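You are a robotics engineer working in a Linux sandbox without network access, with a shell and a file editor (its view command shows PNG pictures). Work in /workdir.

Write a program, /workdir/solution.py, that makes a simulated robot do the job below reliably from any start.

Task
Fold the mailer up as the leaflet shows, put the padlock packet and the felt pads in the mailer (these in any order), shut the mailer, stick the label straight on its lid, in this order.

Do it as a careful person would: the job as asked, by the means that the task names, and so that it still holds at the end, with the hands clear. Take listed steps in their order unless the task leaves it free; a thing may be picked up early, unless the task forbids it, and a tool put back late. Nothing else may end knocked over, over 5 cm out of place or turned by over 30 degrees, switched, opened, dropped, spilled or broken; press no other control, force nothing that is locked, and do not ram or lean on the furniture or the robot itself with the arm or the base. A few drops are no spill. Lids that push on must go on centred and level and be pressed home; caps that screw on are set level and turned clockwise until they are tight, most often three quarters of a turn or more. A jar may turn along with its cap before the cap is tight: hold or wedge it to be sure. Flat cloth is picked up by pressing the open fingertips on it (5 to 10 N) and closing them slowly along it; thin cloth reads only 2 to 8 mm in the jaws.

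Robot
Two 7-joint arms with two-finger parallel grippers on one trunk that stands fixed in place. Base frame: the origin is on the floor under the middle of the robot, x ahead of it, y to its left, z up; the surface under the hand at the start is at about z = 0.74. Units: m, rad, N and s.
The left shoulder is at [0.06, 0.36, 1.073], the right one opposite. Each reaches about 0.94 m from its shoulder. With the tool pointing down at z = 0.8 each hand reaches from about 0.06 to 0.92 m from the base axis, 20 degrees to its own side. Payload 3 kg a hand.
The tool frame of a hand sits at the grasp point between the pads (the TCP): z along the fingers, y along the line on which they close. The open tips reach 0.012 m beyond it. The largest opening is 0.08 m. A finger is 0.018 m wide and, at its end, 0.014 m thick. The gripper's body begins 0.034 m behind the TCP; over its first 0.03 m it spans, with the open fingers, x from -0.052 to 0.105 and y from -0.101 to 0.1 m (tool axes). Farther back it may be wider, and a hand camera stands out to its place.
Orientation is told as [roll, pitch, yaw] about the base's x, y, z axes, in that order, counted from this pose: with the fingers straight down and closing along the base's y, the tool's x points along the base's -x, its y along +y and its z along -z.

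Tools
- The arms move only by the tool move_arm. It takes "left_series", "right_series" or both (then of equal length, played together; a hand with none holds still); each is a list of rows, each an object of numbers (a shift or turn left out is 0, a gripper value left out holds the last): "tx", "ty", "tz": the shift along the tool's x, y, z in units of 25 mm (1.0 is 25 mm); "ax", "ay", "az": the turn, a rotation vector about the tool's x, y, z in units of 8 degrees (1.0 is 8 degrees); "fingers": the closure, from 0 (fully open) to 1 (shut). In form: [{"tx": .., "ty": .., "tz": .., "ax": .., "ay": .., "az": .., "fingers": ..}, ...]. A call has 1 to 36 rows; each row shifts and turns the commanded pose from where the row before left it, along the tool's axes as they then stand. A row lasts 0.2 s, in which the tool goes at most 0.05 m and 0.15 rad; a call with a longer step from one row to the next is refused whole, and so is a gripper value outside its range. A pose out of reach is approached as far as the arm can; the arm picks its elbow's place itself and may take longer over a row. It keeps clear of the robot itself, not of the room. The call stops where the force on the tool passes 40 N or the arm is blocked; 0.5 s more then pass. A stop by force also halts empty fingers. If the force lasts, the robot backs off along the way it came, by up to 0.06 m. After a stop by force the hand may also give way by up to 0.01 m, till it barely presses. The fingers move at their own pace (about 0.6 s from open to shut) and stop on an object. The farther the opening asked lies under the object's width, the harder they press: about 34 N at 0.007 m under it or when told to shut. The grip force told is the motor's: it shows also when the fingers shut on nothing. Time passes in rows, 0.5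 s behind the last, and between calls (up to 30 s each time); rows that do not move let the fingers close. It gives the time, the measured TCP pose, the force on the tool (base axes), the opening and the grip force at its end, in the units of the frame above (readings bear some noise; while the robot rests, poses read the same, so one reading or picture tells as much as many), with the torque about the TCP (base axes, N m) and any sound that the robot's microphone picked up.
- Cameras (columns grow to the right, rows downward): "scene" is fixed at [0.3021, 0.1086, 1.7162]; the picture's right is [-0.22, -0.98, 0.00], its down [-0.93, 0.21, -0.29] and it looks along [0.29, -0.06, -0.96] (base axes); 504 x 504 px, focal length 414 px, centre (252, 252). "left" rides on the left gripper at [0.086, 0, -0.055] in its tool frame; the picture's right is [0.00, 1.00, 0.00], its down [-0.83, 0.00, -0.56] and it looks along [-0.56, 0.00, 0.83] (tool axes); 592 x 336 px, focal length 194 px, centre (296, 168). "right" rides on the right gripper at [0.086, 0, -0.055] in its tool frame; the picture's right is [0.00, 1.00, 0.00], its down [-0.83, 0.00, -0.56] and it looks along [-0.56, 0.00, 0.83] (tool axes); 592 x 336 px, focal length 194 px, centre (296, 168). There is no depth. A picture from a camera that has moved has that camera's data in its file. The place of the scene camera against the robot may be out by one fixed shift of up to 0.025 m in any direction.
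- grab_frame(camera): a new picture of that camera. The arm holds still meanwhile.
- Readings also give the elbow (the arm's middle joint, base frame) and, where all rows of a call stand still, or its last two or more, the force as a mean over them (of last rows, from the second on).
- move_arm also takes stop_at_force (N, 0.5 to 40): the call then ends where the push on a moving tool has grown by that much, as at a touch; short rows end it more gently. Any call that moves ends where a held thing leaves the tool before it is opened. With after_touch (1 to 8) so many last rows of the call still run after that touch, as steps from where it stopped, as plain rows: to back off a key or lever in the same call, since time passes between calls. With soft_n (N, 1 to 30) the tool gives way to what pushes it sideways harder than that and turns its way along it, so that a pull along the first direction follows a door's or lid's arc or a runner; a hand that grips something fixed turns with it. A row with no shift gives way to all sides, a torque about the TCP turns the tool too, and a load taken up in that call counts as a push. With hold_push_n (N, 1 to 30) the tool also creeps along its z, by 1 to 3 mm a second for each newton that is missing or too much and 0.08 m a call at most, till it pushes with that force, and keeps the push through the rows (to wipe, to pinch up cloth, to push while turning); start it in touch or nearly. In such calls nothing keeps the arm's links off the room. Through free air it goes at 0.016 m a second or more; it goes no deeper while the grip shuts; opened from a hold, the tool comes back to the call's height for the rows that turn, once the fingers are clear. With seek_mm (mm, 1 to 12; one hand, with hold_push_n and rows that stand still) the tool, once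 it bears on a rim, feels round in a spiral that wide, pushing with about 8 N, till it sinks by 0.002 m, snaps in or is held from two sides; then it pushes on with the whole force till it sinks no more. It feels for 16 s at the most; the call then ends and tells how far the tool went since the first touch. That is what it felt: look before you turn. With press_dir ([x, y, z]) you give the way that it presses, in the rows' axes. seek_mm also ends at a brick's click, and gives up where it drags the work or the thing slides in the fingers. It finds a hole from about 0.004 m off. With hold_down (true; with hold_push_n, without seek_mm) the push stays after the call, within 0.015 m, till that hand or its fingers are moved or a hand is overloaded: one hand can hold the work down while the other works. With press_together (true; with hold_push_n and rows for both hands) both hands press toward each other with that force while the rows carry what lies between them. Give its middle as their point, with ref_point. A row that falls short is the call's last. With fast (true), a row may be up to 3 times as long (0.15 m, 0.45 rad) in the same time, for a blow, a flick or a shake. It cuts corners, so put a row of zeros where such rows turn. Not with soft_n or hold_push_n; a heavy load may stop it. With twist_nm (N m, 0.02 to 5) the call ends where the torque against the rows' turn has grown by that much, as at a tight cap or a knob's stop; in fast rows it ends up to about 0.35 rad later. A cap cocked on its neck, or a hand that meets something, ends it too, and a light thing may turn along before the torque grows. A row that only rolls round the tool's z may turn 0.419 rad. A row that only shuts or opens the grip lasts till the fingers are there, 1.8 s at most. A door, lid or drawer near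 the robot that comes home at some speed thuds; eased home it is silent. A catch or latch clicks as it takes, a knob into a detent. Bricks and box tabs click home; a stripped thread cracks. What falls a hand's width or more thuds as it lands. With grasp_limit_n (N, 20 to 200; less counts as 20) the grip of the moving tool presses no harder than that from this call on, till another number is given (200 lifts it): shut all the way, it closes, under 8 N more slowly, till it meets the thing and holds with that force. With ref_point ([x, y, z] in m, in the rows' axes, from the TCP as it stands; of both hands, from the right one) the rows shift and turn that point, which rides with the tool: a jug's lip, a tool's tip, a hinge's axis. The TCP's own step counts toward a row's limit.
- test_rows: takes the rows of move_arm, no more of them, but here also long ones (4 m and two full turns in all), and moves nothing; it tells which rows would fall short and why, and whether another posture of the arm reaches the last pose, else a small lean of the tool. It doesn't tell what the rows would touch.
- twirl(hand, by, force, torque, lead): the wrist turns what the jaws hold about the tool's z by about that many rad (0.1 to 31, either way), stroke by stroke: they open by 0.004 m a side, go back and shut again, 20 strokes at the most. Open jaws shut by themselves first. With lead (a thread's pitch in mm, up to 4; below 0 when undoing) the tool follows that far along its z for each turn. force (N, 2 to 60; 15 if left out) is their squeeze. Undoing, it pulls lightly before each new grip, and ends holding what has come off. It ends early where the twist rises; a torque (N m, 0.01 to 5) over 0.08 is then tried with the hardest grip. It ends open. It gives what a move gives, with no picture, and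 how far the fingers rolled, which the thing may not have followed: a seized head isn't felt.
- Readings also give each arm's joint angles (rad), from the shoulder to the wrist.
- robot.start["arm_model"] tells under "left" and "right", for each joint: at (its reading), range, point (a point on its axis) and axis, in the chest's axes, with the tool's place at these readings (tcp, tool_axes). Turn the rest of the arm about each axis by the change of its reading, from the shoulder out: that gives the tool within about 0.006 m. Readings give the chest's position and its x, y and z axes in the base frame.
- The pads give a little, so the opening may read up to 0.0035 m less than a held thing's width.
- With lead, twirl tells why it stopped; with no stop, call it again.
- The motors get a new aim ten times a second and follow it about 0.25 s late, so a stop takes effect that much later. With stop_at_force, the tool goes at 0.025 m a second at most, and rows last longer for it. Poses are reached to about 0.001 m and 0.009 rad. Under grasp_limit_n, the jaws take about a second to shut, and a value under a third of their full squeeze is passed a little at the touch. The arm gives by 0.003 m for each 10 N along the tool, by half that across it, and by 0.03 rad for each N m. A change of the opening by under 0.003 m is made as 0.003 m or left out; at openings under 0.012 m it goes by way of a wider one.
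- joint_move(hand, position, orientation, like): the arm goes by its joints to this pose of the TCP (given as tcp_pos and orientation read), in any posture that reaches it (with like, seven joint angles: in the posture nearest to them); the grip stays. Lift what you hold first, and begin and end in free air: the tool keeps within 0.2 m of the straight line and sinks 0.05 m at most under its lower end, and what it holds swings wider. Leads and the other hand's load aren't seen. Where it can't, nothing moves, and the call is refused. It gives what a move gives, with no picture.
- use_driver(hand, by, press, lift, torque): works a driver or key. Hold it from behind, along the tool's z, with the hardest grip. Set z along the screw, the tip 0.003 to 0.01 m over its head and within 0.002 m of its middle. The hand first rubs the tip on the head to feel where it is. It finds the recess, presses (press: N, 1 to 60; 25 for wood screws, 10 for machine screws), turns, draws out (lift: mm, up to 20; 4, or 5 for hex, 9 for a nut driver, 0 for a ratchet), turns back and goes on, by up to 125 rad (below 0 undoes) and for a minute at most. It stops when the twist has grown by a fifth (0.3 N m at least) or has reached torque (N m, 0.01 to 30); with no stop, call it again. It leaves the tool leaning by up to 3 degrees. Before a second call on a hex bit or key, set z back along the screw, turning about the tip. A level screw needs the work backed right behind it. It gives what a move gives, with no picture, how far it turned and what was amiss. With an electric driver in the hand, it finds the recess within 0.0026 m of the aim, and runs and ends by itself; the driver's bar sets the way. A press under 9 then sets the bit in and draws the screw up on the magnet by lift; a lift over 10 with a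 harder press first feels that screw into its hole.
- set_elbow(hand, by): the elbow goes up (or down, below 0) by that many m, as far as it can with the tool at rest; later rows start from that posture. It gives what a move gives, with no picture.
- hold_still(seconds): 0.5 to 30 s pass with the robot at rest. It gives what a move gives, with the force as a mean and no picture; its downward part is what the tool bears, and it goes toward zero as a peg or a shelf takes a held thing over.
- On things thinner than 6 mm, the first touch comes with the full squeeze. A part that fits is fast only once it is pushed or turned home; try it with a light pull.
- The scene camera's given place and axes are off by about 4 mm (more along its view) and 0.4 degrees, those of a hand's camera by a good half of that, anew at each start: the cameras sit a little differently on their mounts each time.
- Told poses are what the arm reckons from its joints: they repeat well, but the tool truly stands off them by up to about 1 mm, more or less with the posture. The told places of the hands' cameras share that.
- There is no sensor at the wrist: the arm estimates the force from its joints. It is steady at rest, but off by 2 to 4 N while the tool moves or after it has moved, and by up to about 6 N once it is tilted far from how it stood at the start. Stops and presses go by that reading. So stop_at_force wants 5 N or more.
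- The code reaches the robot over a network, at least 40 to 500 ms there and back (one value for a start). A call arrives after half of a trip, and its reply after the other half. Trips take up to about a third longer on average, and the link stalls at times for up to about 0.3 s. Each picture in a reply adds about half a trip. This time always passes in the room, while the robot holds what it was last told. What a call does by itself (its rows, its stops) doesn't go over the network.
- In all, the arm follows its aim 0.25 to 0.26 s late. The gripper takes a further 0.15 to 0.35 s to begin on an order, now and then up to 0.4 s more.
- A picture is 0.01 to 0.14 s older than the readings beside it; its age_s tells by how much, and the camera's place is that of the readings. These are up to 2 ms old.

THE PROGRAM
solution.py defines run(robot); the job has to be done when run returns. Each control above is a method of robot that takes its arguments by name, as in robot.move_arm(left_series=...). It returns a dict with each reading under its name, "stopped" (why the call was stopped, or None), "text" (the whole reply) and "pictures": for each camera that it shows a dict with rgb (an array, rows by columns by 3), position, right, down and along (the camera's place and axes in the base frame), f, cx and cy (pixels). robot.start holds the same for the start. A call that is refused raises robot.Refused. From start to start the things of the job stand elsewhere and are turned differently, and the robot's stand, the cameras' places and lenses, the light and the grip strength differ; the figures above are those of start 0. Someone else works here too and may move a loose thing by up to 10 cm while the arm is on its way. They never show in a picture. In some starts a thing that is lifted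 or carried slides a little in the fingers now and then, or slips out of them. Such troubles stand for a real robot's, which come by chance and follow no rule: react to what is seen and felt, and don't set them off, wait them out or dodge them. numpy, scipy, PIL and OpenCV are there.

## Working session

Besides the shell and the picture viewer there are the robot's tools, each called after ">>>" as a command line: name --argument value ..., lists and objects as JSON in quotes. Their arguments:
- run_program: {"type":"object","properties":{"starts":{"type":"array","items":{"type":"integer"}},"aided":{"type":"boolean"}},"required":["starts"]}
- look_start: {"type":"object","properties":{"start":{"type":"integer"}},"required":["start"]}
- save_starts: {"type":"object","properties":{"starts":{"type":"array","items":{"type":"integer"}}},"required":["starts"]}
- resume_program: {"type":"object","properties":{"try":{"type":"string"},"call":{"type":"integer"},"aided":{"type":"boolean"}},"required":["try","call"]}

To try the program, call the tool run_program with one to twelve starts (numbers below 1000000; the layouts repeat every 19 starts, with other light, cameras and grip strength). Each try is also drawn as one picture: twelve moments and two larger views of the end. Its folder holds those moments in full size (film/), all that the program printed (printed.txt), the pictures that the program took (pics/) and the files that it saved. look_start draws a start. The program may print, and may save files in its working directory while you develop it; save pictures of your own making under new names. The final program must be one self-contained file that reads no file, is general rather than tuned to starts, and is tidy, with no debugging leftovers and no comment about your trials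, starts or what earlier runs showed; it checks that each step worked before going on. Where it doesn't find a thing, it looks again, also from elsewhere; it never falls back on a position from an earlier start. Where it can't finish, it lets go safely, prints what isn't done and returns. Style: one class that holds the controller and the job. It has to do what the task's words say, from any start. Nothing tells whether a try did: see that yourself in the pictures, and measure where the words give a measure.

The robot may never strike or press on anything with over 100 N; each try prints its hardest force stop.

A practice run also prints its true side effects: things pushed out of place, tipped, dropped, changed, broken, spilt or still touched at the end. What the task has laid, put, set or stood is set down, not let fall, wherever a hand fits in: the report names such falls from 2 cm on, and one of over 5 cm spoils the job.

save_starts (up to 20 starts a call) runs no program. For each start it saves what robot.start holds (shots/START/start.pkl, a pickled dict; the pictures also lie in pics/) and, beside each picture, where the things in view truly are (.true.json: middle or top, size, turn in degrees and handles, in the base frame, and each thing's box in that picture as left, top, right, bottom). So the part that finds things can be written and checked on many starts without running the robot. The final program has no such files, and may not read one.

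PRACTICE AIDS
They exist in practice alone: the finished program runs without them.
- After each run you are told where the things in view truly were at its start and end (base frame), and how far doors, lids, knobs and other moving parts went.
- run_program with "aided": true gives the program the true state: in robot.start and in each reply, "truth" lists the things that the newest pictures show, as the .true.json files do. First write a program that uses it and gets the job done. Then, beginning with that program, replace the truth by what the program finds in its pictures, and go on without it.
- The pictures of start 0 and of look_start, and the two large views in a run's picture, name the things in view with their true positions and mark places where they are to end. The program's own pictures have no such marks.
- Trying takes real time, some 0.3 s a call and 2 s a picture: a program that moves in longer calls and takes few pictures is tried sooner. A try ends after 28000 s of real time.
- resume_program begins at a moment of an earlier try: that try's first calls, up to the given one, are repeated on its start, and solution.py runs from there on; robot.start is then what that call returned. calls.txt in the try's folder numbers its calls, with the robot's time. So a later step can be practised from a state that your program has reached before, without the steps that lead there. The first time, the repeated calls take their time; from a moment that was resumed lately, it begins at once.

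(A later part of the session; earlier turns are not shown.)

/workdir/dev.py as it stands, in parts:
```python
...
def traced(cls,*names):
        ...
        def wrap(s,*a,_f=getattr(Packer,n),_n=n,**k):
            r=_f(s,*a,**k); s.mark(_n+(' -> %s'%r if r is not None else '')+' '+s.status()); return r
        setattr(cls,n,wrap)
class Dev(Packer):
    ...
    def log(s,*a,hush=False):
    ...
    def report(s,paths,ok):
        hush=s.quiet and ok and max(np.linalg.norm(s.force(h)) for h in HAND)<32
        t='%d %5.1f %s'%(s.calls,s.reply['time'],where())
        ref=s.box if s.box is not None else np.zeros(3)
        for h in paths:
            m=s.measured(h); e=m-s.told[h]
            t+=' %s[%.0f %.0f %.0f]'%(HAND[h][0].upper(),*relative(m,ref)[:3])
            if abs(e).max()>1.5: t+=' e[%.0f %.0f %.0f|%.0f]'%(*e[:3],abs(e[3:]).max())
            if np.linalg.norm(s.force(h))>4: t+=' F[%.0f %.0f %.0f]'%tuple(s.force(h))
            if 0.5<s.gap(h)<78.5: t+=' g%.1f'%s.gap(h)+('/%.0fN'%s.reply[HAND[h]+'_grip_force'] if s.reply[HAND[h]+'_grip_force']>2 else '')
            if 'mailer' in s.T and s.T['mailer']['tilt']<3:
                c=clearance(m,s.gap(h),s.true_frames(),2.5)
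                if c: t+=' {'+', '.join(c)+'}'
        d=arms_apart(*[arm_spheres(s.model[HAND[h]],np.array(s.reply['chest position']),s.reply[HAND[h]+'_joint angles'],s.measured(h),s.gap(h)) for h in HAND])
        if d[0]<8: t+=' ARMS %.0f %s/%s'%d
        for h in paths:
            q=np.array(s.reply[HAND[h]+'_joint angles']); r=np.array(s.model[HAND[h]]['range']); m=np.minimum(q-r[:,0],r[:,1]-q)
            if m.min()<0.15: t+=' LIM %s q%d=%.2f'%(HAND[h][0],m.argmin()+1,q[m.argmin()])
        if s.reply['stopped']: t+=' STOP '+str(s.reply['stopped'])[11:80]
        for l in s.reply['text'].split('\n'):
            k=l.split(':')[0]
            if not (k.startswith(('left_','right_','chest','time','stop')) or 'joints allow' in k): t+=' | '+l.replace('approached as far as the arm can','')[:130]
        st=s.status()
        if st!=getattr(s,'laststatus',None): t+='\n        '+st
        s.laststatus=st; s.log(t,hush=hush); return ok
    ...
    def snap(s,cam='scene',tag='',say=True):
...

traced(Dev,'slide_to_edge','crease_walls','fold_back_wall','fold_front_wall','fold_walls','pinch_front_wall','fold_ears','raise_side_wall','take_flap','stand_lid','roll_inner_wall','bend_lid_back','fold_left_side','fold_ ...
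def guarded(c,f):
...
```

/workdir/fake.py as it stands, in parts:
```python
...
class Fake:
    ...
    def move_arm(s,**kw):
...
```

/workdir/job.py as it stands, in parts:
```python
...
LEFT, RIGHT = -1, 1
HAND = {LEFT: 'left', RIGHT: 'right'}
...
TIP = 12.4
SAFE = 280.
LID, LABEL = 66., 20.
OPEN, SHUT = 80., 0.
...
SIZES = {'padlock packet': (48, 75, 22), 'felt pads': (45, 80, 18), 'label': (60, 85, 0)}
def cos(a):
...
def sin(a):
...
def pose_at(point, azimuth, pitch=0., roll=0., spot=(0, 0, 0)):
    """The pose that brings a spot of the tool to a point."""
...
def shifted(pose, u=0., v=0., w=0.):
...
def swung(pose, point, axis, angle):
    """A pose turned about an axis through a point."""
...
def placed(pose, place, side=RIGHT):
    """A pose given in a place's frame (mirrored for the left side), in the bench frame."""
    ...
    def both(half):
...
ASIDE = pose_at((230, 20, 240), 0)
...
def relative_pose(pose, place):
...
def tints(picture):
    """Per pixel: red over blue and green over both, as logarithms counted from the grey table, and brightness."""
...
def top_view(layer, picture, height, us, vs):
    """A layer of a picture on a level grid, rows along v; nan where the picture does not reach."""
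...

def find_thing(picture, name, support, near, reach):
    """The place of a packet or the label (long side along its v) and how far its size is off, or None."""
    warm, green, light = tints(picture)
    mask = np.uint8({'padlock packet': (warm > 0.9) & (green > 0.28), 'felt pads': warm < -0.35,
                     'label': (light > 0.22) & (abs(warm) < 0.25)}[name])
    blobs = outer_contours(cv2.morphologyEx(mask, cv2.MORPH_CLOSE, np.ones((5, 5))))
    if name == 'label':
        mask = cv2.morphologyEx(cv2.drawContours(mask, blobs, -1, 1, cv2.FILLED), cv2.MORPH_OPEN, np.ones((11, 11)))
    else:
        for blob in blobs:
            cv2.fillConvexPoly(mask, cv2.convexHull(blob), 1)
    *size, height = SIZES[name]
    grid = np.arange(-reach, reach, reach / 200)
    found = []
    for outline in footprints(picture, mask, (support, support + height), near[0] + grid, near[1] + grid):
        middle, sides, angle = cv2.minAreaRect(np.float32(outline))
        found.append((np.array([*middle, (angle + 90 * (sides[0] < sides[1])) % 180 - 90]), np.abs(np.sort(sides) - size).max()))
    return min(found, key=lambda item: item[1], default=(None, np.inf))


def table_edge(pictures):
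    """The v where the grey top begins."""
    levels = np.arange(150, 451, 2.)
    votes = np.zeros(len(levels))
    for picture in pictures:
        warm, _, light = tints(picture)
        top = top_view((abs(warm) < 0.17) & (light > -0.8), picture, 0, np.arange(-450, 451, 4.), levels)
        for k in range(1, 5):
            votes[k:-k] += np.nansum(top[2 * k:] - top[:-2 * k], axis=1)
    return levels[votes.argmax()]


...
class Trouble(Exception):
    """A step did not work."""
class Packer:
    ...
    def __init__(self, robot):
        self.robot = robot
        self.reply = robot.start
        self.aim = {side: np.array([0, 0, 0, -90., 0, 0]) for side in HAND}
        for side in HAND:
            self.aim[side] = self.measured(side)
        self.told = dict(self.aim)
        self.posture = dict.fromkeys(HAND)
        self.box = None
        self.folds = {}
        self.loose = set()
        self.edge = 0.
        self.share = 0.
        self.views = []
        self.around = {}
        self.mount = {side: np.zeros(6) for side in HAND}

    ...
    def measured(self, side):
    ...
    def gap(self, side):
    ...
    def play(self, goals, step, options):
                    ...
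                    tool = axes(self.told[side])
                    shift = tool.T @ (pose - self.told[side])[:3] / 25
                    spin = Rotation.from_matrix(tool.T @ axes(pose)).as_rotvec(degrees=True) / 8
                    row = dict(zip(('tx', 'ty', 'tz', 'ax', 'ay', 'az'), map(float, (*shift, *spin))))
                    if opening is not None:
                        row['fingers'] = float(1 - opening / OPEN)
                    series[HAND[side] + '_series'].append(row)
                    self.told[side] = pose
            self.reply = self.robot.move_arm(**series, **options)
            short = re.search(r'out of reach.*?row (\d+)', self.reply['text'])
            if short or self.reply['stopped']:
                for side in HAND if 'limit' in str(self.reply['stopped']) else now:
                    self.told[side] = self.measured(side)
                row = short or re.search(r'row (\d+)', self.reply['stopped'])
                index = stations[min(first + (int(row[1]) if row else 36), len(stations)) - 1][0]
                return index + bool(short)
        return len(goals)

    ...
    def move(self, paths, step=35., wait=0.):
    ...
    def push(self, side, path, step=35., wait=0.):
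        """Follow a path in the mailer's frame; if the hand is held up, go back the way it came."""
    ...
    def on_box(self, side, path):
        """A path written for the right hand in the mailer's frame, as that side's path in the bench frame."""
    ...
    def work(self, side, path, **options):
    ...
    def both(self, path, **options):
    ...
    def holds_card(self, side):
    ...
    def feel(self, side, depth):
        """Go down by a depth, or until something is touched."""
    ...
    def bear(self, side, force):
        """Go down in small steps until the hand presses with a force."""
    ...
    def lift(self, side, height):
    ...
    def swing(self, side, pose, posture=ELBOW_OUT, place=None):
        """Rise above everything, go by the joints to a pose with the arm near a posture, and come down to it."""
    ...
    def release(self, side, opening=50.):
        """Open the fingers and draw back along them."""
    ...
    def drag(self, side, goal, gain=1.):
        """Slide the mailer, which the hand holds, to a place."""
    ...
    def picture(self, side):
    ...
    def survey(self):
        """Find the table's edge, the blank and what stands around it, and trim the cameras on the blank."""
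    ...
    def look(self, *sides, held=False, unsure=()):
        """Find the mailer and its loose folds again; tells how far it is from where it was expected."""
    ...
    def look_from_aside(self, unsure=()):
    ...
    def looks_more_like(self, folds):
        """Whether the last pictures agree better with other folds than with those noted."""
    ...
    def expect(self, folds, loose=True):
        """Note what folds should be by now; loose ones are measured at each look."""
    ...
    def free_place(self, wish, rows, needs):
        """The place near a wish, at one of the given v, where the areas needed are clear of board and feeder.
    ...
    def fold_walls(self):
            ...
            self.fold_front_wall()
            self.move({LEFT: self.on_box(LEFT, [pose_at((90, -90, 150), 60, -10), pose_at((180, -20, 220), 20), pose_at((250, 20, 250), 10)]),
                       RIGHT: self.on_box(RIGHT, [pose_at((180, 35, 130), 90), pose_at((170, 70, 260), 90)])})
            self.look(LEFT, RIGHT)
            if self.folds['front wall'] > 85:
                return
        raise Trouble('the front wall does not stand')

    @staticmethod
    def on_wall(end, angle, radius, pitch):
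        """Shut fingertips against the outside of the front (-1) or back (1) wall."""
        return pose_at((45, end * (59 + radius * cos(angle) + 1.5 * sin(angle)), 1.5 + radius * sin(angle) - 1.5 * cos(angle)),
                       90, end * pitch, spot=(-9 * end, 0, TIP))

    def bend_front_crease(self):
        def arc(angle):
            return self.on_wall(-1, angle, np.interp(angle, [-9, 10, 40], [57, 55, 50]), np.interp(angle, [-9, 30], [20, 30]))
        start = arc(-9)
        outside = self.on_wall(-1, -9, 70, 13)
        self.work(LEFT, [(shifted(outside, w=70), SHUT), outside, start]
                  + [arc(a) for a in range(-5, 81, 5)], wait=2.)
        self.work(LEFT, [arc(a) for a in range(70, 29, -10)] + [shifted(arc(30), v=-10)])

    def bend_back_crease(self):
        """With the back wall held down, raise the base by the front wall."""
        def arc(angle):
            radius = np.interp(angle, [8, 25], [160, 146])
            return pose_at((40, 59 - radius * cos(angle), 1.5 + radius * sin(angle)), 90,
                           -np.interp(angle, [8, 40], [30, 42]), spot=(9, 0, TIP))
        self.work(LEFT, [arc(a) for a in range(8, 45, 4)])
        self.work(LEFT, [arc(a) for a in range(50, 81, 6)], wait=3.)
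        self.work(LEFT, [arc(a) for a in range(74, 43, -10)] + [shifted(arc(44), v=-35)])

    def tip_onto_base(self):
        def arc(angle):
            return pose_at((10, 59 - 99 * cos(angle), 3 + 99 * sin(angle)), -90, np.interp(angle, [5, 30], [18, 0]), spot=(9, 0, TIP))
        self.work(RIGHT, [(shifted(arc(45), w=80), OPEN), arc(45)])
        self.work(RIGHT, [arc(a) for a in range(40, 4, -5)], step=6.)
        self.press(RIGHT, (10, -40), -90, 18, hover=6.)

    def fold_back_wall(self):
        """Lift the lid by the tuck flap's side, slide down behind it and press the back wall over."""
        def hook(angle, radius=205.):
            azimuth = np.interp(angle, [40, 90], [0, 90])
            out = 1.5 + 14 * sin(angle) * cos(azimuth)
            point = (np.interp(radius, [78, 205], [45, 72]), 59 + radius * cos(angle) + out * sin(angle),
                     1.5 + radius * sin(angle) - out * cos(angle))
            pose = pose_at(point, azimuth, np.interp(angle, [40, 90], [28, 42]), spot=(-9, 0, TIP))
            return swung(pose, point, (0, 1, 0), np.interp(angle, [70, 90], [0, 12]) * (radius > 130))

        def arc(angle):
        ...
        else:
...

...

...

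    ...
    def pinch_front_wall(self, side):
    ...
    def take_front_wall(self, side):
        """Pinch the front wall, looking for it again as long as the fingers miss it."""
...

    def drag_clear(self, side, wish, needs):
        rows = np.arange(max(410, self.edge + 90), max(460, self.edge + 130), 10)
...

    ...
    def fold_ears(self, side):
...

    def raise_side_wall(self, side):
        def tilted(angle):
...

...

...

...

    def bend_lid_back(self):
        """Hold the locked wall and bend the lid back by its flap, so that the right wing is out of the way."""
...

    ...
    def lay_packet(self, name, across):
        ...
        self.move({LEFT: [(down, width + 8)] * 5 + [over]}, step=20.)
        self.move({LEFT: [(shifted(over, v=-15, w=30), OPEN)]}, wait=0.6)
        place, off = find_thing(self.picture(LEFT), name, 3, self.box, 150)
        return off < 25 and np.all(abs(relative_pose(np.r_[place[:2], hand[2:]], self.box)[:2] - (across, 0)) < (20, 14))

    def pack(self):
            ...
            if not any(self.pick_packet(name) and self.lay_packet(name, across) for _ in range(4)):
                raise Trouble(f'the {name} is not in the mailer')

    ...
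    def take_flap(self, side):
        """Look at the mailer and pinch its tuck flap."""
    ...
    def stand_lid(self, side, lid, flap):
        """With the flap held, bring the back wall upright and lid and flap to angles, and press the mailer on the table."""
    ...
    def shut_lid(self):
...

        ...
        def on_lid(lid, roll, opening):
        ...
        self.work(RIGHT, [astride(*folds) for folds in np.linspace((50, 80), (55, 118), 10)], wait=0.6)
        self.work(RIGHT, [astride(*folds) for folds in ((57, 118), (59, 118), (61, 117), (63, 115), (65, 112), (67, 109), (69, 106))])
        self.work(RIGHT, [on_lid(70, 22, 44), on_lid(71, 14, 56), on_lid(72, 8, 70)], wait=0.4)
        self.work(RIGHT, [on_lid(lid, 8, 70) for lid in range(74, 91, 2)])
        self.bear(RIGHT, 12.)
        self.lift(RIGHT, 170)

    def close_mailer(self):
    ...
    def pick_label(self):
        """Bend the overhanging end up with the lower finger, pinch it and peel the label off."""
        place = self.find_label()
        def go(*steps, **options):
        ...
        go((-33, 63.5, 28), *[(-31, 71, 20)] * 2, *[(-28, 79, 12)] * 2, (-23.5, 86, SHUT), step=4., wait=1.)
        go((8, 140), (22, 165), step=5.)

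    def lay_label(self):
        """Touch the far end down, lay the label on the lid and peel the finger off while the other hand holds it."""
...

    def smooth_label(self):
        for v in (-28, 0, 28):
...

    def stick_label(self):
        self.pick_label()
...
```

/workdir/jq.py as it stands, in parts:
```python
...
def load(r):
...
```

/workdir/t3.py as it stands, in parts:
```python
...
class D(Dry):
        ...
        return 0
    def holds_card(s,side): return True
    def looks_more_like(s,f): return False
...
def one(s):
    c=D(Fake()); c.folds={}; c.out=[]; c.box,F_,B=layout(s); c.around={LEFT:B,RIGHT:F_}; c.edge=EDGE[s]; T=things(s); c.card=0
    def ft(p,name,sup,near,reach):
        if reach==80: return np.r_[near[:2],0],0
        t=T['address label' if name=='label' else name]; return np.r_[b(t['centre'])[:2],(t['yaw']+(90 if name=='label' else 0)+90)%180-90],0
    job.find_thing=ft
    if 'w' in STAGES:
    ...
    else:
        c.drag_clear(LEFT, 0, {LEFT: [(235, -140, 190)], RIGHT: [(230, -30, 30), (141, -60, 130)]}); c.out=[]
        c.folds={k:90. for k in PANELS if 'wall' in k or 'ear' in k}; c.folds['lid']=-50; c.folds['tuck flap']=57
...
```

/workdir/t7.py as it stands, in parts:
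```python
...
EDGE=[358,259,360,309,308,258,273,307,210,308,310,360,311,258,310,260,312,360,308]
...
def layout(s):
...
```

```bash
cd /workdir && export OMP_NUM_THREADS=1 OPENBLAS_NUM_THREADS=1 && cat > t16.py <<'E'
from t7 import layout,EDGE
from job import *
def clear(around,place,needs):
    c=99.
    for side,areas in needs.items():
        u,v=(around[side]-place).T
        for e,f,b in areas: c=np.min(np.max([side*u-e,f-v,v-b],axis=0),initial=c)
    return c
N={'L':(50,{LEFT: [(232, -60, 60)], RIGHT: [(232, -90, 60), (145, 60, 130)]}),'R':(-50,{LEFT: [(105, -60, 60)], RIGHT: [(305, -140, 150), (200, 150, 230)]}),'C':(0,{LEFT: [(235, -140, 190)], RIGHT: [(230, -30, 30), (141, -60, 130)]})}
for s in range(19):
    _,F,B=layout(s); p=Packer.__new__(Packer); p.around={LEFT:B,RIGHT:F}; e=EDGE[s]; o='%2d e%d F u>%.0f v%.0f..%.0f B u<%.0f v%.0f..%.0f'%(s,e,F[:,0].min(),F[:,1].min(),F[:,1].max(),B[:,0].max(),B[:,1].min(),B[:,1].max())
    for k,(w,n) in N.items():
        for lo in (410,440)[:1+(k=='L')]:
            rows=np.arange(max(lo,e+90),max(470,e+130),10); q=p.free_place((w,460),rows,n); o+=' %s(%d,%d:%.0f)'%(k,*q[:2],clear(p.around,q[:2],n))
    print(o)
E
python3 t16.py
```

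```text
 0 e358 F u>165 v591..745 B u<-221 v614..806 L(30,458:26) L(30,458:26) R(-130,448:24) C(20,458:29)
 1 e259 F u>260 v513..665 B u<-278 v352..594 L(30,460:27) L(30,460:27) R(-70,460:25) C(0,460:43)
 2 e360 F u>260 v576..715 B u<-223 v479..714 L(50,460:63) L(50,460:63) R(-70,460:25) C(40,460:28)
 3 e309 F u>278 v493..638 B u<-178 v540..756 L(40,450:26) L(40,450:26) R(-60,460:26) C(90,430:33)
 4 e308 F u>190 v560..710 B u<-297 v581..769 L(30,440:26) L(30,440:26) R(-100,410:26) C(0,460:49)
 5 e258 F u>221 v527..684 B u<-267 v341..502 L(50,450:26) L(50,450:26) R(-110,460:26) C(0,460:32)
 6 e273 F u>161 v525..667 B u<-298 v506..657 L(0,440:25) L(0,440:25) R(-160,430:26) C(0,460:26)
 7 e307 F u>300 v579..743 B u<-204 v537..771 L(50,460:67) L(50,460:67) R(-50,460:45) C(40,460:30)
 8 e210 F u>282 v471..597 B u<-185 v325..565 L(40,410:10) L(50,460:-0) R(-50,460:27) C(80,420:26)
 9 e308 F u>365 v506..651 B u<-129 v398..576 L(130,460:25) L(130,460:25) R(0,460:24) C(130,460:24)
10 e310 F u>240 v549..703 B u<-304 v564..794 L(50,460:42) L(50,460:42) R(-90,460:25) C(0,460:69)
11 e360 F u>281 v579..711 B u<-241 v445..641 L(50,460:59) L(50,460:59) R(-50,460:26) C(20,460:26)
12 e311 F u>261 v492..654 B u<-248 v452..631 L(50,440:26) L(50,440:26) R(-70,460:26) C(20,460:33)
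13 e258 F u>255 v508..670 B u<-232 v462..692 L(40,450:27) L(40,450:27) R(-80,460:30) C(30,460:27)
14 e310 F u>371 v585..707 B u<-205 v498..671 L(50,460:35) L(50,460:35) R(-50,460:50) C(60,460:30)
15 e260 F u>151 v500..654 B u<-331 v371..577 L(0,410:25) L(-70,440:24) R(-160,410:19) C(-10,440:27)
16 e312 F u>301 v511..673 B u<-206 v372..601 L(50,460:30) L(50,460:30) R(-50,460:46) C(60,460:31)
17 e360 F u>194 v611..772 B u<-293 v585..815 L(50,460:43) L(50,460:43) R(-90,450:26) C(0,460:74)
18 e308 F u>280 v529..687 B u<-279 v480..696 L(50,460:42) L(50,460:42) R(-50,460:25) C(0,460:44)
```

```bash
cd /workdir && cp job.py job_old6.py && python3 - <<'E'
s=open('job.py').read()
def cut(a,b,new):
    global s
    i=s.index(a); j=s.index(b,i); s=s[:i]+new+s[j:]
def rep(a,b):
    global s
    assert s.count(a)==1,(a,s.count(a)); s=s.replace(a,b)
cut("    def drag_clear(", "    @staticmethod\n    def on_ear", '''    def bring_clear(self, wish, needs):
        """Slide the mailer by its front wall to a free place; the left hand keeps hold of it."""
        rows = np.arange(max(410, self.edge + 90), max(460, self.edge + 130), 10)
        for _ in range(4):
            if not self.holds_card(LEFT):
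                self.take_front_wall(LEFT)
            self.drag(LEFT, self.free_place((wish, 460), rows, needs))
            if self.holds_card(LEFT):
                return
            self.release(LEFT)
            self.look_from_aside()
        raise Trouble('the mailer slips out of the fingers')

    def fold_left_side(self):
        for _ in range(3):
            self.bring_clear(50, {LEFT: [(232, -60, 60)], RIGHT: [(232, -90, 60), (145, 60, 130)]})
            self.swing(RIGHT, (170, -40, 200, 0, 10, 0))
            self.pinch_front_wall(RIGHT)
            self.release(LEFT)
            self.work(LEFT, [pose_at((220, -20, SAFE), 0, 0)])
            raised = self.raise_side(LEFT)
            self.release(RIGHT)
            self.both([ASIDE])
            if raised:
                break
            self.look(LEFT, RIGHT)
        else:
            raise Trouble('the left wall does not come up')
        for _ in range(3):
            self.take_flap(RIGHT)
            self.stand_lid(RIGHT, -12., 8.)
            if self.lock_side(LEFT):
                return self.bend_lid_back()
            self.release(RIGHT, OPEN)
            self.expect({'back wall': 75.})
        raise Trouble('the left wall does not lock')

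    def fold_right_side(self):
        needs = {LEFT: [(105, -60, 60)], RIGHT: [(305, -140, 150), (200, 150, 230)]}
        self.swing(LEFT, (170, -40, 200, 0, 10, 0))
        self.look(LEFT, RIGHT)
        for step, failure in ((self.raise_side, 'come up'), (self.lock_side, 'lock')):
            for _ in range(3):
                if not self.holds_card(LEFT):
                    self.bring_clear(-50, needs)
                if step(RIGHT):
                    break
                self.release(LEFT)
                self.look_from_aside()
            else:
                raise Trouble(f'the right wall does not {failure}')
        self.swing(RIGHT, (370, 450, SAFE, 0, 0, 0), place=(0, 0, 0))
        self.bring_clear(0, {LEFT: [(235, -140, 190)], RIGHT: [(230, -30, 30), (141, -60, 130)]})
        self.release(LEFT)

    def raise_side(self, side):
        """While the other hand holds the front wall, fold a side's ears in and bend its wall up."""
        def seen(*parts):
            self.work(side, [view])
            self.look(side, held=True)
            missed = [f'{HAND[side]} {part}' for part in parts if self.looks_more_like({f'{HAND[side]} {part}': 0.})]
            self.expect(dict.fromkeys(missed, 0.))
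            return not missed
        view = pose_at((250, 0, 200), -30)
        self.swing(side, view)
        self.look(side, held=True)
        for _ in range(2):
            if not self.holds_card(-side):
                return False
            self.fold_ears(side)
            if seen('front ear', 'back ear'):
                break
        self.raise_side_wall(side)
        return seen('outer wall')

''')
cut("    def raise_side_wall(", "    def bend_lid_back", '''    @staticmethod
    def on_side_wall(angle):
        """Shut fingertips against the outside of the side wall, near its end."""
        point = (98 + 118 * cos(angle) + 1.5 * sin(angle), np.interp(angle, [40, 65], [0, -35]), 1.5 + 118 * sin(angle) - 1.5 * cos(angle))
        return pose_at(point, 0, np.interp(angle, [20, 60, 90], [25, 30, 25]), spot=(-9, 0, TIP))

    def raise_side_wall(self, side):
        """Tilt the mailer so that the fingers fit under the side wall, and bend the wall up."""
        def tilted(angle):
            return swung(shifted(hold, w=1.5), placed(pose_at((160, 0, 0), 0), self.box, holder)[:3],
                         (-sin(self.box[2]), cos(self.box[2]), 0), holder * angle)
        holder, hold, arc = -side, self.aim[-side], self.on_side_wall
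        self.move({holder: [tilted(a) for a in (3, 6, 9.5)],
                   side: self.on_box(side, [pose_at((260, 0, 160), -10, 10), (pose_at((270, 0, 110), 0, 25), SHUT)])})
        self.work(side, [shifted(arc(18), u=40), arc(18), arc(27)])
        self.move({holder: [tilted(a) for a in (6, 3, 0)] + [hold], side: self.on_box(side, [arc(a) for a in (32, 37, 42, 47)])})
        self.work(side, [arc(a) for a in range(55, 91, 7)], wait=2.)
        self.work(side, [arc(a) for a in range(80, 39, -10)] + [shifted(arc(40), u=40, w=30)])
        self.expect({f'{HAND[side]} outer wall': 46.})

    def crease_wall_top(self, side):
        """Stand the side wall up and bend its upper half inward."""
        def over(angle):
            return pose_at((93 - 45 * sin(angle) + 1.5 * cos(angle), -35, 66 + 45 * cos(angle) + 1.5 * sin(angle)),
                           0, np.interp(angle, [0, 60], [25, 10]), spot=(-9, 0, TIP))
        arc = self.on_side_wall
        self.work(side, [(shifted(arc(34), u=50, w=60), SHUT), shifted(arc(34), u=35)]
                  + [arc(a) for a in range(34, 91, 7)] + [over(a) for a in range(10, 101, 10)], wait=3.)
        self.work(side, [over(a) for a in range(80, 19, -20)] + [shifted(over(20), u=50, w=20)])
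        self.expect({f'{HAND[side]} outer wall': 48., f'{HAND[side]} wall top': 54.})

    def roll_inner_wall(self, side):
        """Roll the inner wall down over the ears and push its tabs home with the palm; tells whether they clicked."""
        def fingers(inner, height, opening):
            return pose_at((inner, -8, height), -90, spot=(0, opening / 2, TIP)), opening

        def astride(height, opening):
            return pose_at((95.5, -8, height), -90, 0, 6, spot=(0, 0, TIP)), opening
        self.work(side, [fingers(175, 135, OPEN), fingers(150, 100, OPEN)])
        self.work(side, [fingers(110, 100, OPEN), fingers(80, 92, OPEN), fingers(58, 78, OPEN)], step=10.)
        self.work(side, [fingers(48, 64, OPEN), fingers(46, 55, 70), fingers(48, 45, 56), fingers(52, 35, 50),
                         fingers(60, 26, 42), fingers(75, 26, 28)], step=5.)
        self.clicked = False
        self.work(side, [astride(26, SHUT)], step=5., wait=2.5)
        for opening in (8., 9.4, 6.5, 10.2):
            self.work(side, [astride(26, 26)] * 3 + [astride(26, opening)], step=5., wait=0.8)
            self.work(side, [astride(10, opening)], step=2.5, wait=0.4)
            self.work(side, [astride(10.5, 24)], step=0.1)
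            if self.clicked:
                self.work(side, [fingers(80, 30, 30), fingers(80, 90, 30), pose_at((150, -20, 200), -90)])
                return True
        self.work(side, [fingers(70, 30, 45), fingers(55, 45, OPEN), fingers(55, 110, OPEN), pose_at((170, -20, 200), -90)], step=10.)
        return False

    def lock_side(self, side):
        if f'{HAND[side]} wall top' not in self.folds:
            self.crease_wall_top(side)
        if not self.roll_inner_wall(side):
            self.expect({f'{HAND[side]} inner wall': 60.})
            return False
        parts = ('front ear', 'back ear', 'outer wall', 'wall top', 'inner wall')
        self.expect(dict.fromkeys(['front wall', 'back wall'] + [f'{HAND[side]} {part}' for part in parts], 90.), loose=False)
        return True

''')
rep("""            self.reply = self.robot.move_arm(**series, **options)
""","""            self.reply = self.robot.move_arm(**series, **options)
            self.clicked |= 'click' in self.reply['text']
""")
rep("""        self.share = 0.
""","""        self.share = 0.
        self.clicked = False
""")
rep('''def find_thing(picture, name, support, near, reach):
    """The place of a packet or the label (long side along its v) and how far its size is off, or None."""
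    warm, green, light = tints(picture)
    mask = np.uint8({'padlock packet': (warm > 0.9) & (green > 0.28), 'felt pads': warm < -0.35,
''','''def find_thing(picture, name, support, near, reach, boxed=False):
    """The place of a packet or the label (long side along its v), or None, and how far its size is off.

    Inside the mailer (boxed) colours are dull, but a packet only has to be told from card.
    """
    warm, green, light = tints(picture)
    mask = np.uint8({'padlock packet': green > 0.12 if boxed else (warm > 0.9) & (green > 0.28),
                     'felt pads': warm < (0.12 if boxed else -0.35),
''')
rep("""        self.move({LEFT: [(shifted(over, v=-15, w=30), OPEN)]}, wait=0.6)
        place, off = find_thing(self.picture(LEFT), name, 3, self.box, 150)
        return off < 25 and np.all(abs(relative_pose(np.r_[place[:2], hand[2:]], self.box)[:2] - (across, 0)) < (20, 14))
""","""        self.move({LEFT: [(shifted(over, v=15, w=30), OPEN)]}, wait=0.6)
        return find_thing(self.picture(LEFT), name, 3, placed(pose_at((across, 0, 0), 0), self.box), 52, boxed=True)[1] < 20
""")
rep("raise Trouble(f'the {name} is not in the mailer')","raise Trouble(f'the {name} cannot be laid in the mailer')")
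rep("""        self.work(RIGHT, [astride(*folds) for folds in ((57, 118), (59, 118), (61, 117), (63, 115), (65, 112), (67, 109), (69, 106))])
        self.work(RIGHT, [on_lid(70, 22, 44), on_lid(71, 14, 56), on_lid(72, 8, 70)], wait=0.4)
        self.work(RIGHT, [on_lid(lid, 8, 70) for lid in range(74, 91, 2)])
        self.bear(RIGHT, 12.)
        self.lift(RIGHT, 170)
""","""        entered = self.push(RIGHT, [astride(lid, np.interp(lid, [59, 63, 69], [118, 115, 106])) for lid in range(57, 70, 2)])
        self.work(RIGHT, [on_lid(lid - 15 * (not entered), *grip) for lid, *grip in ((70, 22, 44), (71, 14, 56), (72, 8, 70))], wait=0.4)
        if entered and self.push(RIGHT, [on_lid(lid, 8, 70) for lid in range(74, 91, 2)]):
            self.bear(RIGHT, 12.)
        self.lift(RIGHT, 200)
""")
rep("""        go((8, 140), (22, 165), step=5.)
""","""        go((8, 140), (22, 165), step=5.)
        return find_thing(self.picture(RIGHT), 'label', 75, place, 150)[1] > 8
""")
rep('''pinch it and peel the label off."""''','''pinch it and peel the label off; tells whether it came off."""''')
i=s.index("    def stick_label(self):")
s=s[:i]+'''    def label_on_lid(self):
        """The label's place in the mailer's frame, or None."""
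        self.swing(RIGHT, (LABEL, 20, 170, -90, 0, 0))
        self.look(LEFT, RIGHT)
        place, off = find_thing(self.views[1], 'label', LID - 2, self.box, 120)
        return relative_pose(np.r_[place[:2], 0, place[2], 0, 0], self.box)[[0, 1, 3]] if off < 12 else None

    def stick_label(self):
        for _ in range(4):
            if self.pick_label():
                self.lay_label()
                place = self.label_on_lid()
                if place is not None:
                    break
        else:
            raise Trouble('the label does not get onto the lid')
        self.smooth_label(place)
        place = self.label_on_lid()
        if place is None or abs(place[2]) > 6:
            raise Trouble('the label does not lie straight')

    # ---- the job

    def fold_mailer(self):
        self.survey()
        self.fold_walls()
        self.fold_left_side()
        self.fold_right_side()

    def let_go(self):
        """Set down a packet that is still held, open both hands and raise them."""
        for side, name in HAND.items():
            try:
                self.aim[side] = self.told[side] = self.measured(side)
                if self.gap(side) > 35 and self.reply[name + '_grip_force'] > 12:
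                    self.feel(side, self.aim[side][2] - 15)
                self.release(side, min(OPEN, self.gap(side) + 30))
                self.lift(side, SAFE)
            except (Trouble, self.robot.Refused):
                print(f'The {name} hand cannot get clear.')

    def run(self):
        steps = {'folding the mailer': self.fold_mailer, 'packing it': self.pack,
                 'shutting it': self.close_mailer, 'sticking the label on': self.stick_label}
        for index, step in enumerate(steps.values()):
            try:
                step()
            except (Trouble, self.robot.Refused) as trouble:
                self.let_go()
                print(f'Stopped: {trouble}. Not done: {", ".join(list(steps)[index:])}.')
                return
        print('The mailer is folded, packed, shut and labelled.')


def run(robot):
    Packer(robot).run()
'''
cut("    def smooth_label(self):","    def label_on_lid",'''    def smooth_label(self, place):
        """Press the label down along its length."""
        for along in (-28, 0, 28):
            touch = placed(pose_at((0, along, LID), -90, spot=(0, 0, TIP)), place)
            self.work(RIGHT, [(shifted(touch, w=30), 22), shifted(touch, w=4)])
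            self.work(RIGHT, [shifted(touch, w=-4)], step=3., wait=0.6)
            self.work(RIGHT, [shifted(touch, w=30)])

''')
open('job.py','w').write(s)
d=open('dev.py').read()
d=d.replace("'raise_side_wall','take_flap'","'raise_side','crease_wall_top','take_flap'").replace("'smooth_label')","'smooth_label','label_on_lid')").replace("' -> %s'%r if r is not None","' -> %s'%(np.round(r,1) if isinstance(r,np.ndarray) else r,) if r is not None")
d=d.replace("hush=s.quiet and ok and","hush=s.quiet and ok and 'click' not in s.reply['text'] and")
open('dev.py','w').write(d)
t=open('t3.py').read()
t=t.replace("def holds_card(s,side): return True","""def holds_card(s,side): return s.robot.g[HAND[side]]<0.005 and abs(abs(relative_pose(s.aim[side],s.box)[0])-64)<25 and s.aim[side][2]<260 or sys._getframe(1).f_code.co_name=='take_flap'
    def label_on_lid(s): s.swing(RIGHT, (LABEL, 20, 170, -90, 0, 0)); return np.array([LABEL,0,0])
    def pick_label(s): Packer.pick_label(s); return True""").replace("def ft(p,name,sup,near,reach):","def ft(p,name,sup,near,reach,boxed=False):").replace("c.drag_clear(LEFT, 0,","c.bring_clear(0,")
open('t3.py','w').write(t)
E
grep -n "click\|self.g\b\|s.g" fake.py | head; export OMP_NUM_THREADS=1 OPENBLAS_NUM_THREADS=1; ST=ws timeout 550 python3 t3.py 8 12 15 9 0 6 2>&1 | tail -40 | cut -c1-250
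```

```text
9:        s.q={h:np.array(q[h] if q else ST[h+'_joint angles'],float) for h in ('left','right')}; s.g={'left':.08,'right':.08}; s.t=0; s.cmd={}
16:            x,T,*_=fk(h,q); r[h+'_tcp_pos']=x; r[h+'_orientation']=Rot.from_matrix(T*[-1,1,-1]).as_euler('xyz'); r[h+'_ft_force']=np.zeros(3); r[h+'_finger_gap']=s.g[h]; r[h+'_joint angles']=q.copy()
23:        s.worst['arms']=min(s.worst['arms'],dev.arms_apart(*[dev.arm_spheres(MODEL[h],CHEST,s.q[h],s.pose(h),s.g[h]*1000) for h in s.q]))
31:                if 'fingers' in row: s.g[h]=.08*(1-row['fingers'])
37:                if 'fingers' in row: s.g[h]=.08*(1-row['fingers'])
44:        return s.rep('click')
place:0 6 8{[ 80. 420.]} 12{[ 20. 450.]} 15{[-10. 440.]} 9{[130. 450.]} 0{[ 20. 458.]} 6{[  0. 450.]}
slide_to_edg:567 1 9{l:f+/board 5}
slide_to_edg:568 1 9{l:f+/board 4 l:f-/board 7}
crease_walls:588 1 15{l:q4}
crease_walls:590 1 15{l:q4}
fold_back_wa:679 6 8{arms 5 block/l7} 12{arms 5 block/l7} 15{arms 5 block/l7} 9{arms 5 block/l7} 0{arms 5 block/l7} 6{arms 5 block/l7}
raise_side_w:834 2 15{l:q2} 6{l:q2}
raise_side_w:836 5 8{l:q2} 8{r:cam/feeder 4} 15{l:q2} 9{r:q2} 6{l:q2}
raise_side_w:837 6 8{l:q2} 12{l:q2} 15{l:q2} 9{r:q2} 0{l:q2} 6{l:q2}
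raise_side_w:838 6 8{l:q2} 12{l:q2} 15{l:q2} 9{r:q2} 0{l:q2} 6{l:q2}
raise_side_w:839 7 8{l:q2} 8{r:q2} 12{l:q2} 15{l:q2} 9{r:q2} 0{l:q2} 6{l:q2}
crease_wall_:848 7 8{l:q2} 8{r:q2} 12{l:q2} 15{l:q2} 9{r:q2} 0{l:q2} 6{l:q2}
crease_wall_:850 5 8{l:q2} 12{l:q2} 15{l:q2} 9{r:q2} 6{l:q2}
roll_inner_w:862 6 8{arms 3 l7/body} 12{arms 3 l7/body} 15{arms 3 l7/body} 9{arms 3 l7/body} 0{arms 3 l7/body} 6{arms 3 l7/body}
time:9999 6 8{430} 12{424} 15{430} 9{425} 0{431} 6{431}
```

```bash
cd /workdir && cat > full_driver.py <<'E'
import sys; sys.path.insert(0,'/workdir')
from dev import *
def run(robot):
    c=Dev(robot); c.quiet=True
    def f():
        c.fold_mailer()
        c.things=('padlock packet','felt pads')
        c.pack()
        c.things=()
        c.close_mailer()
        c.things=('address label',)
        c.stick_label()
        c.log('DONE'); c.snap()
    guarded(c,f)
E
cp full_driver.py solution.py; export OMP_NUM_THREADS=1 OPENBLAS_NUM_THREADS=1; cat > t15.py <<'E'
import pickle,glob,sys
from dev import *
for r,n in (('044_start0',34),('044_start14',34),('044_start14',28),('044_start0',28)):
    p=pickle.load(open(glob.glob(f'runs/{r}/p{n}_*.pkl')[0],'rb')); T=p['truth']
    for nm,a in (('felt pads',-35),('padlock packet',33)):
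        print(r,n,nm,find_thing(p,nm,3,placed(pose_at((a,0,0),0),p['box']),52,True))
E
python3 t15.py; ST=pcl timeout 500 python3 t3.py 8 15 2>&1 | tail | cut -c1-200
```

```text
044_start0 34 felt pads (array([-36.32198334, 459.42874146,   0.        ]), np.float64(58.739990234375))
044_start0 34 padlock packet (array([ 30.20392799, 461.65814209,  -5.93151855]), np.float64(23.567245483398438))
044_start14 34 felt pads (array([ 12.45148468, 449.76742554, -90.        ]), np.float64(58.73997497558594))
044_start14 34 padlock packet (array([ 80.86676788, 447.15145874,   1.21888506]), np.float64(18.147430419921875))
044_start14 28 felt pads (array([ 11.99245834, 449.47329712, -90.        ]), np.float64(58.73997497558594))
044_start14 28 padlock packet (array([8.16305084e+01, 4.47817932e+02, 4.37328994e-01]), np.float64(15.9422607421875))
044_start0 28 felt pads (array([-37.79882812, 459.41265869,   0.        ]), np.float64(58.739990234375))
044_start0 28 padlock packet (array([ 35.66101456, 462.15698242,   0.        ]), np.float64(18.819984436035156))
place:0 2 8{[ 80. 420.]} 15{[-10. 440.]}
time:9999 2 8{235} 15{236}
```

```bash
cd /workdir && python3 - <<'E'
s=open('job.py').read()
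def cut(a,b,new):
    global s
    i=s.index(a); j=s.index(b,i); s=s[:i]+new+s[j:]
def rep(a,b):
    global s
    assert s.count(a)==1,(a,s.count(a)); s=s.replace(a,b)
cut("def find_thing(","                     'label': (light",'''def find_thing(picture, name, support, near, reach):
    """The place of a packet or the label (long side along its v), or None, and how far its size is off."""
    warm, green, light = tints(picture)
    mask = np.uint8({'padlock packet': (warm > 0.9) & (green > 0.28), 'felt pads': warm < -0.35,
''')
rep("def table_edge(",'''def share_in_mailer(picture, name, spot):
    """How much of a packet's top is seen at a spot in the mailer, where colours are dull."""
    warm, green, _ = tints(picture)
    width, length, height = SIZES[name]
    steps = np.linspace(-0.45, 0.45, 30)
    mask = green > 0.1 if name == 'padlock packet' else warm < 0.2
    return np.nan_to_num(top_view(mask, picture, 3 + height, spot[0] + width * steps, spot[1] + length * steps)).mean()


def table_edge(''')
rep("return find_thing(self.picture(LEFT), name, 3, placed(pose_at((across, 0, 0), 0), self.box), 52, boxed=True)[1] < 20",
    "return share_in_mailer(self.picture(LEFT), name, placed(pose_at((across, 0, 0), 0), self.box)) > 0.4")
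open('job.py','w').write(s)
t=open('t3.py').read().replace("    job.find_thing=ft","    job.find_thing=ft; job.share_in_mailer=lambda *a:1")
open('t3.py','w').write(t)
E
export OMP_NUM_THREADS=1 OPENBLAS_NUM_THREADS=1; sed -i "s/find_thing(p,nm,3,placed(pose_at((a,0,0),0),p\['box'\]),52,True)/share_in_mailer(p,nm,placed(pose_at((a,0,0),0),p['box']))/" t15.py; python3 t15.py
```

```text
044_start0 34 felt pads 1.0
044_start0 34 padlock packet 0.946263
044_start14 34 felt pads 1.0
044_start14 34 padlock packet 0.84332246
044_start14 28 felt pads 0.0
044_start14 28 padlock packet 0.8629644
044_start0 28 felt pads 0.0
044_start0 28 padlock packet 0.94524306
```

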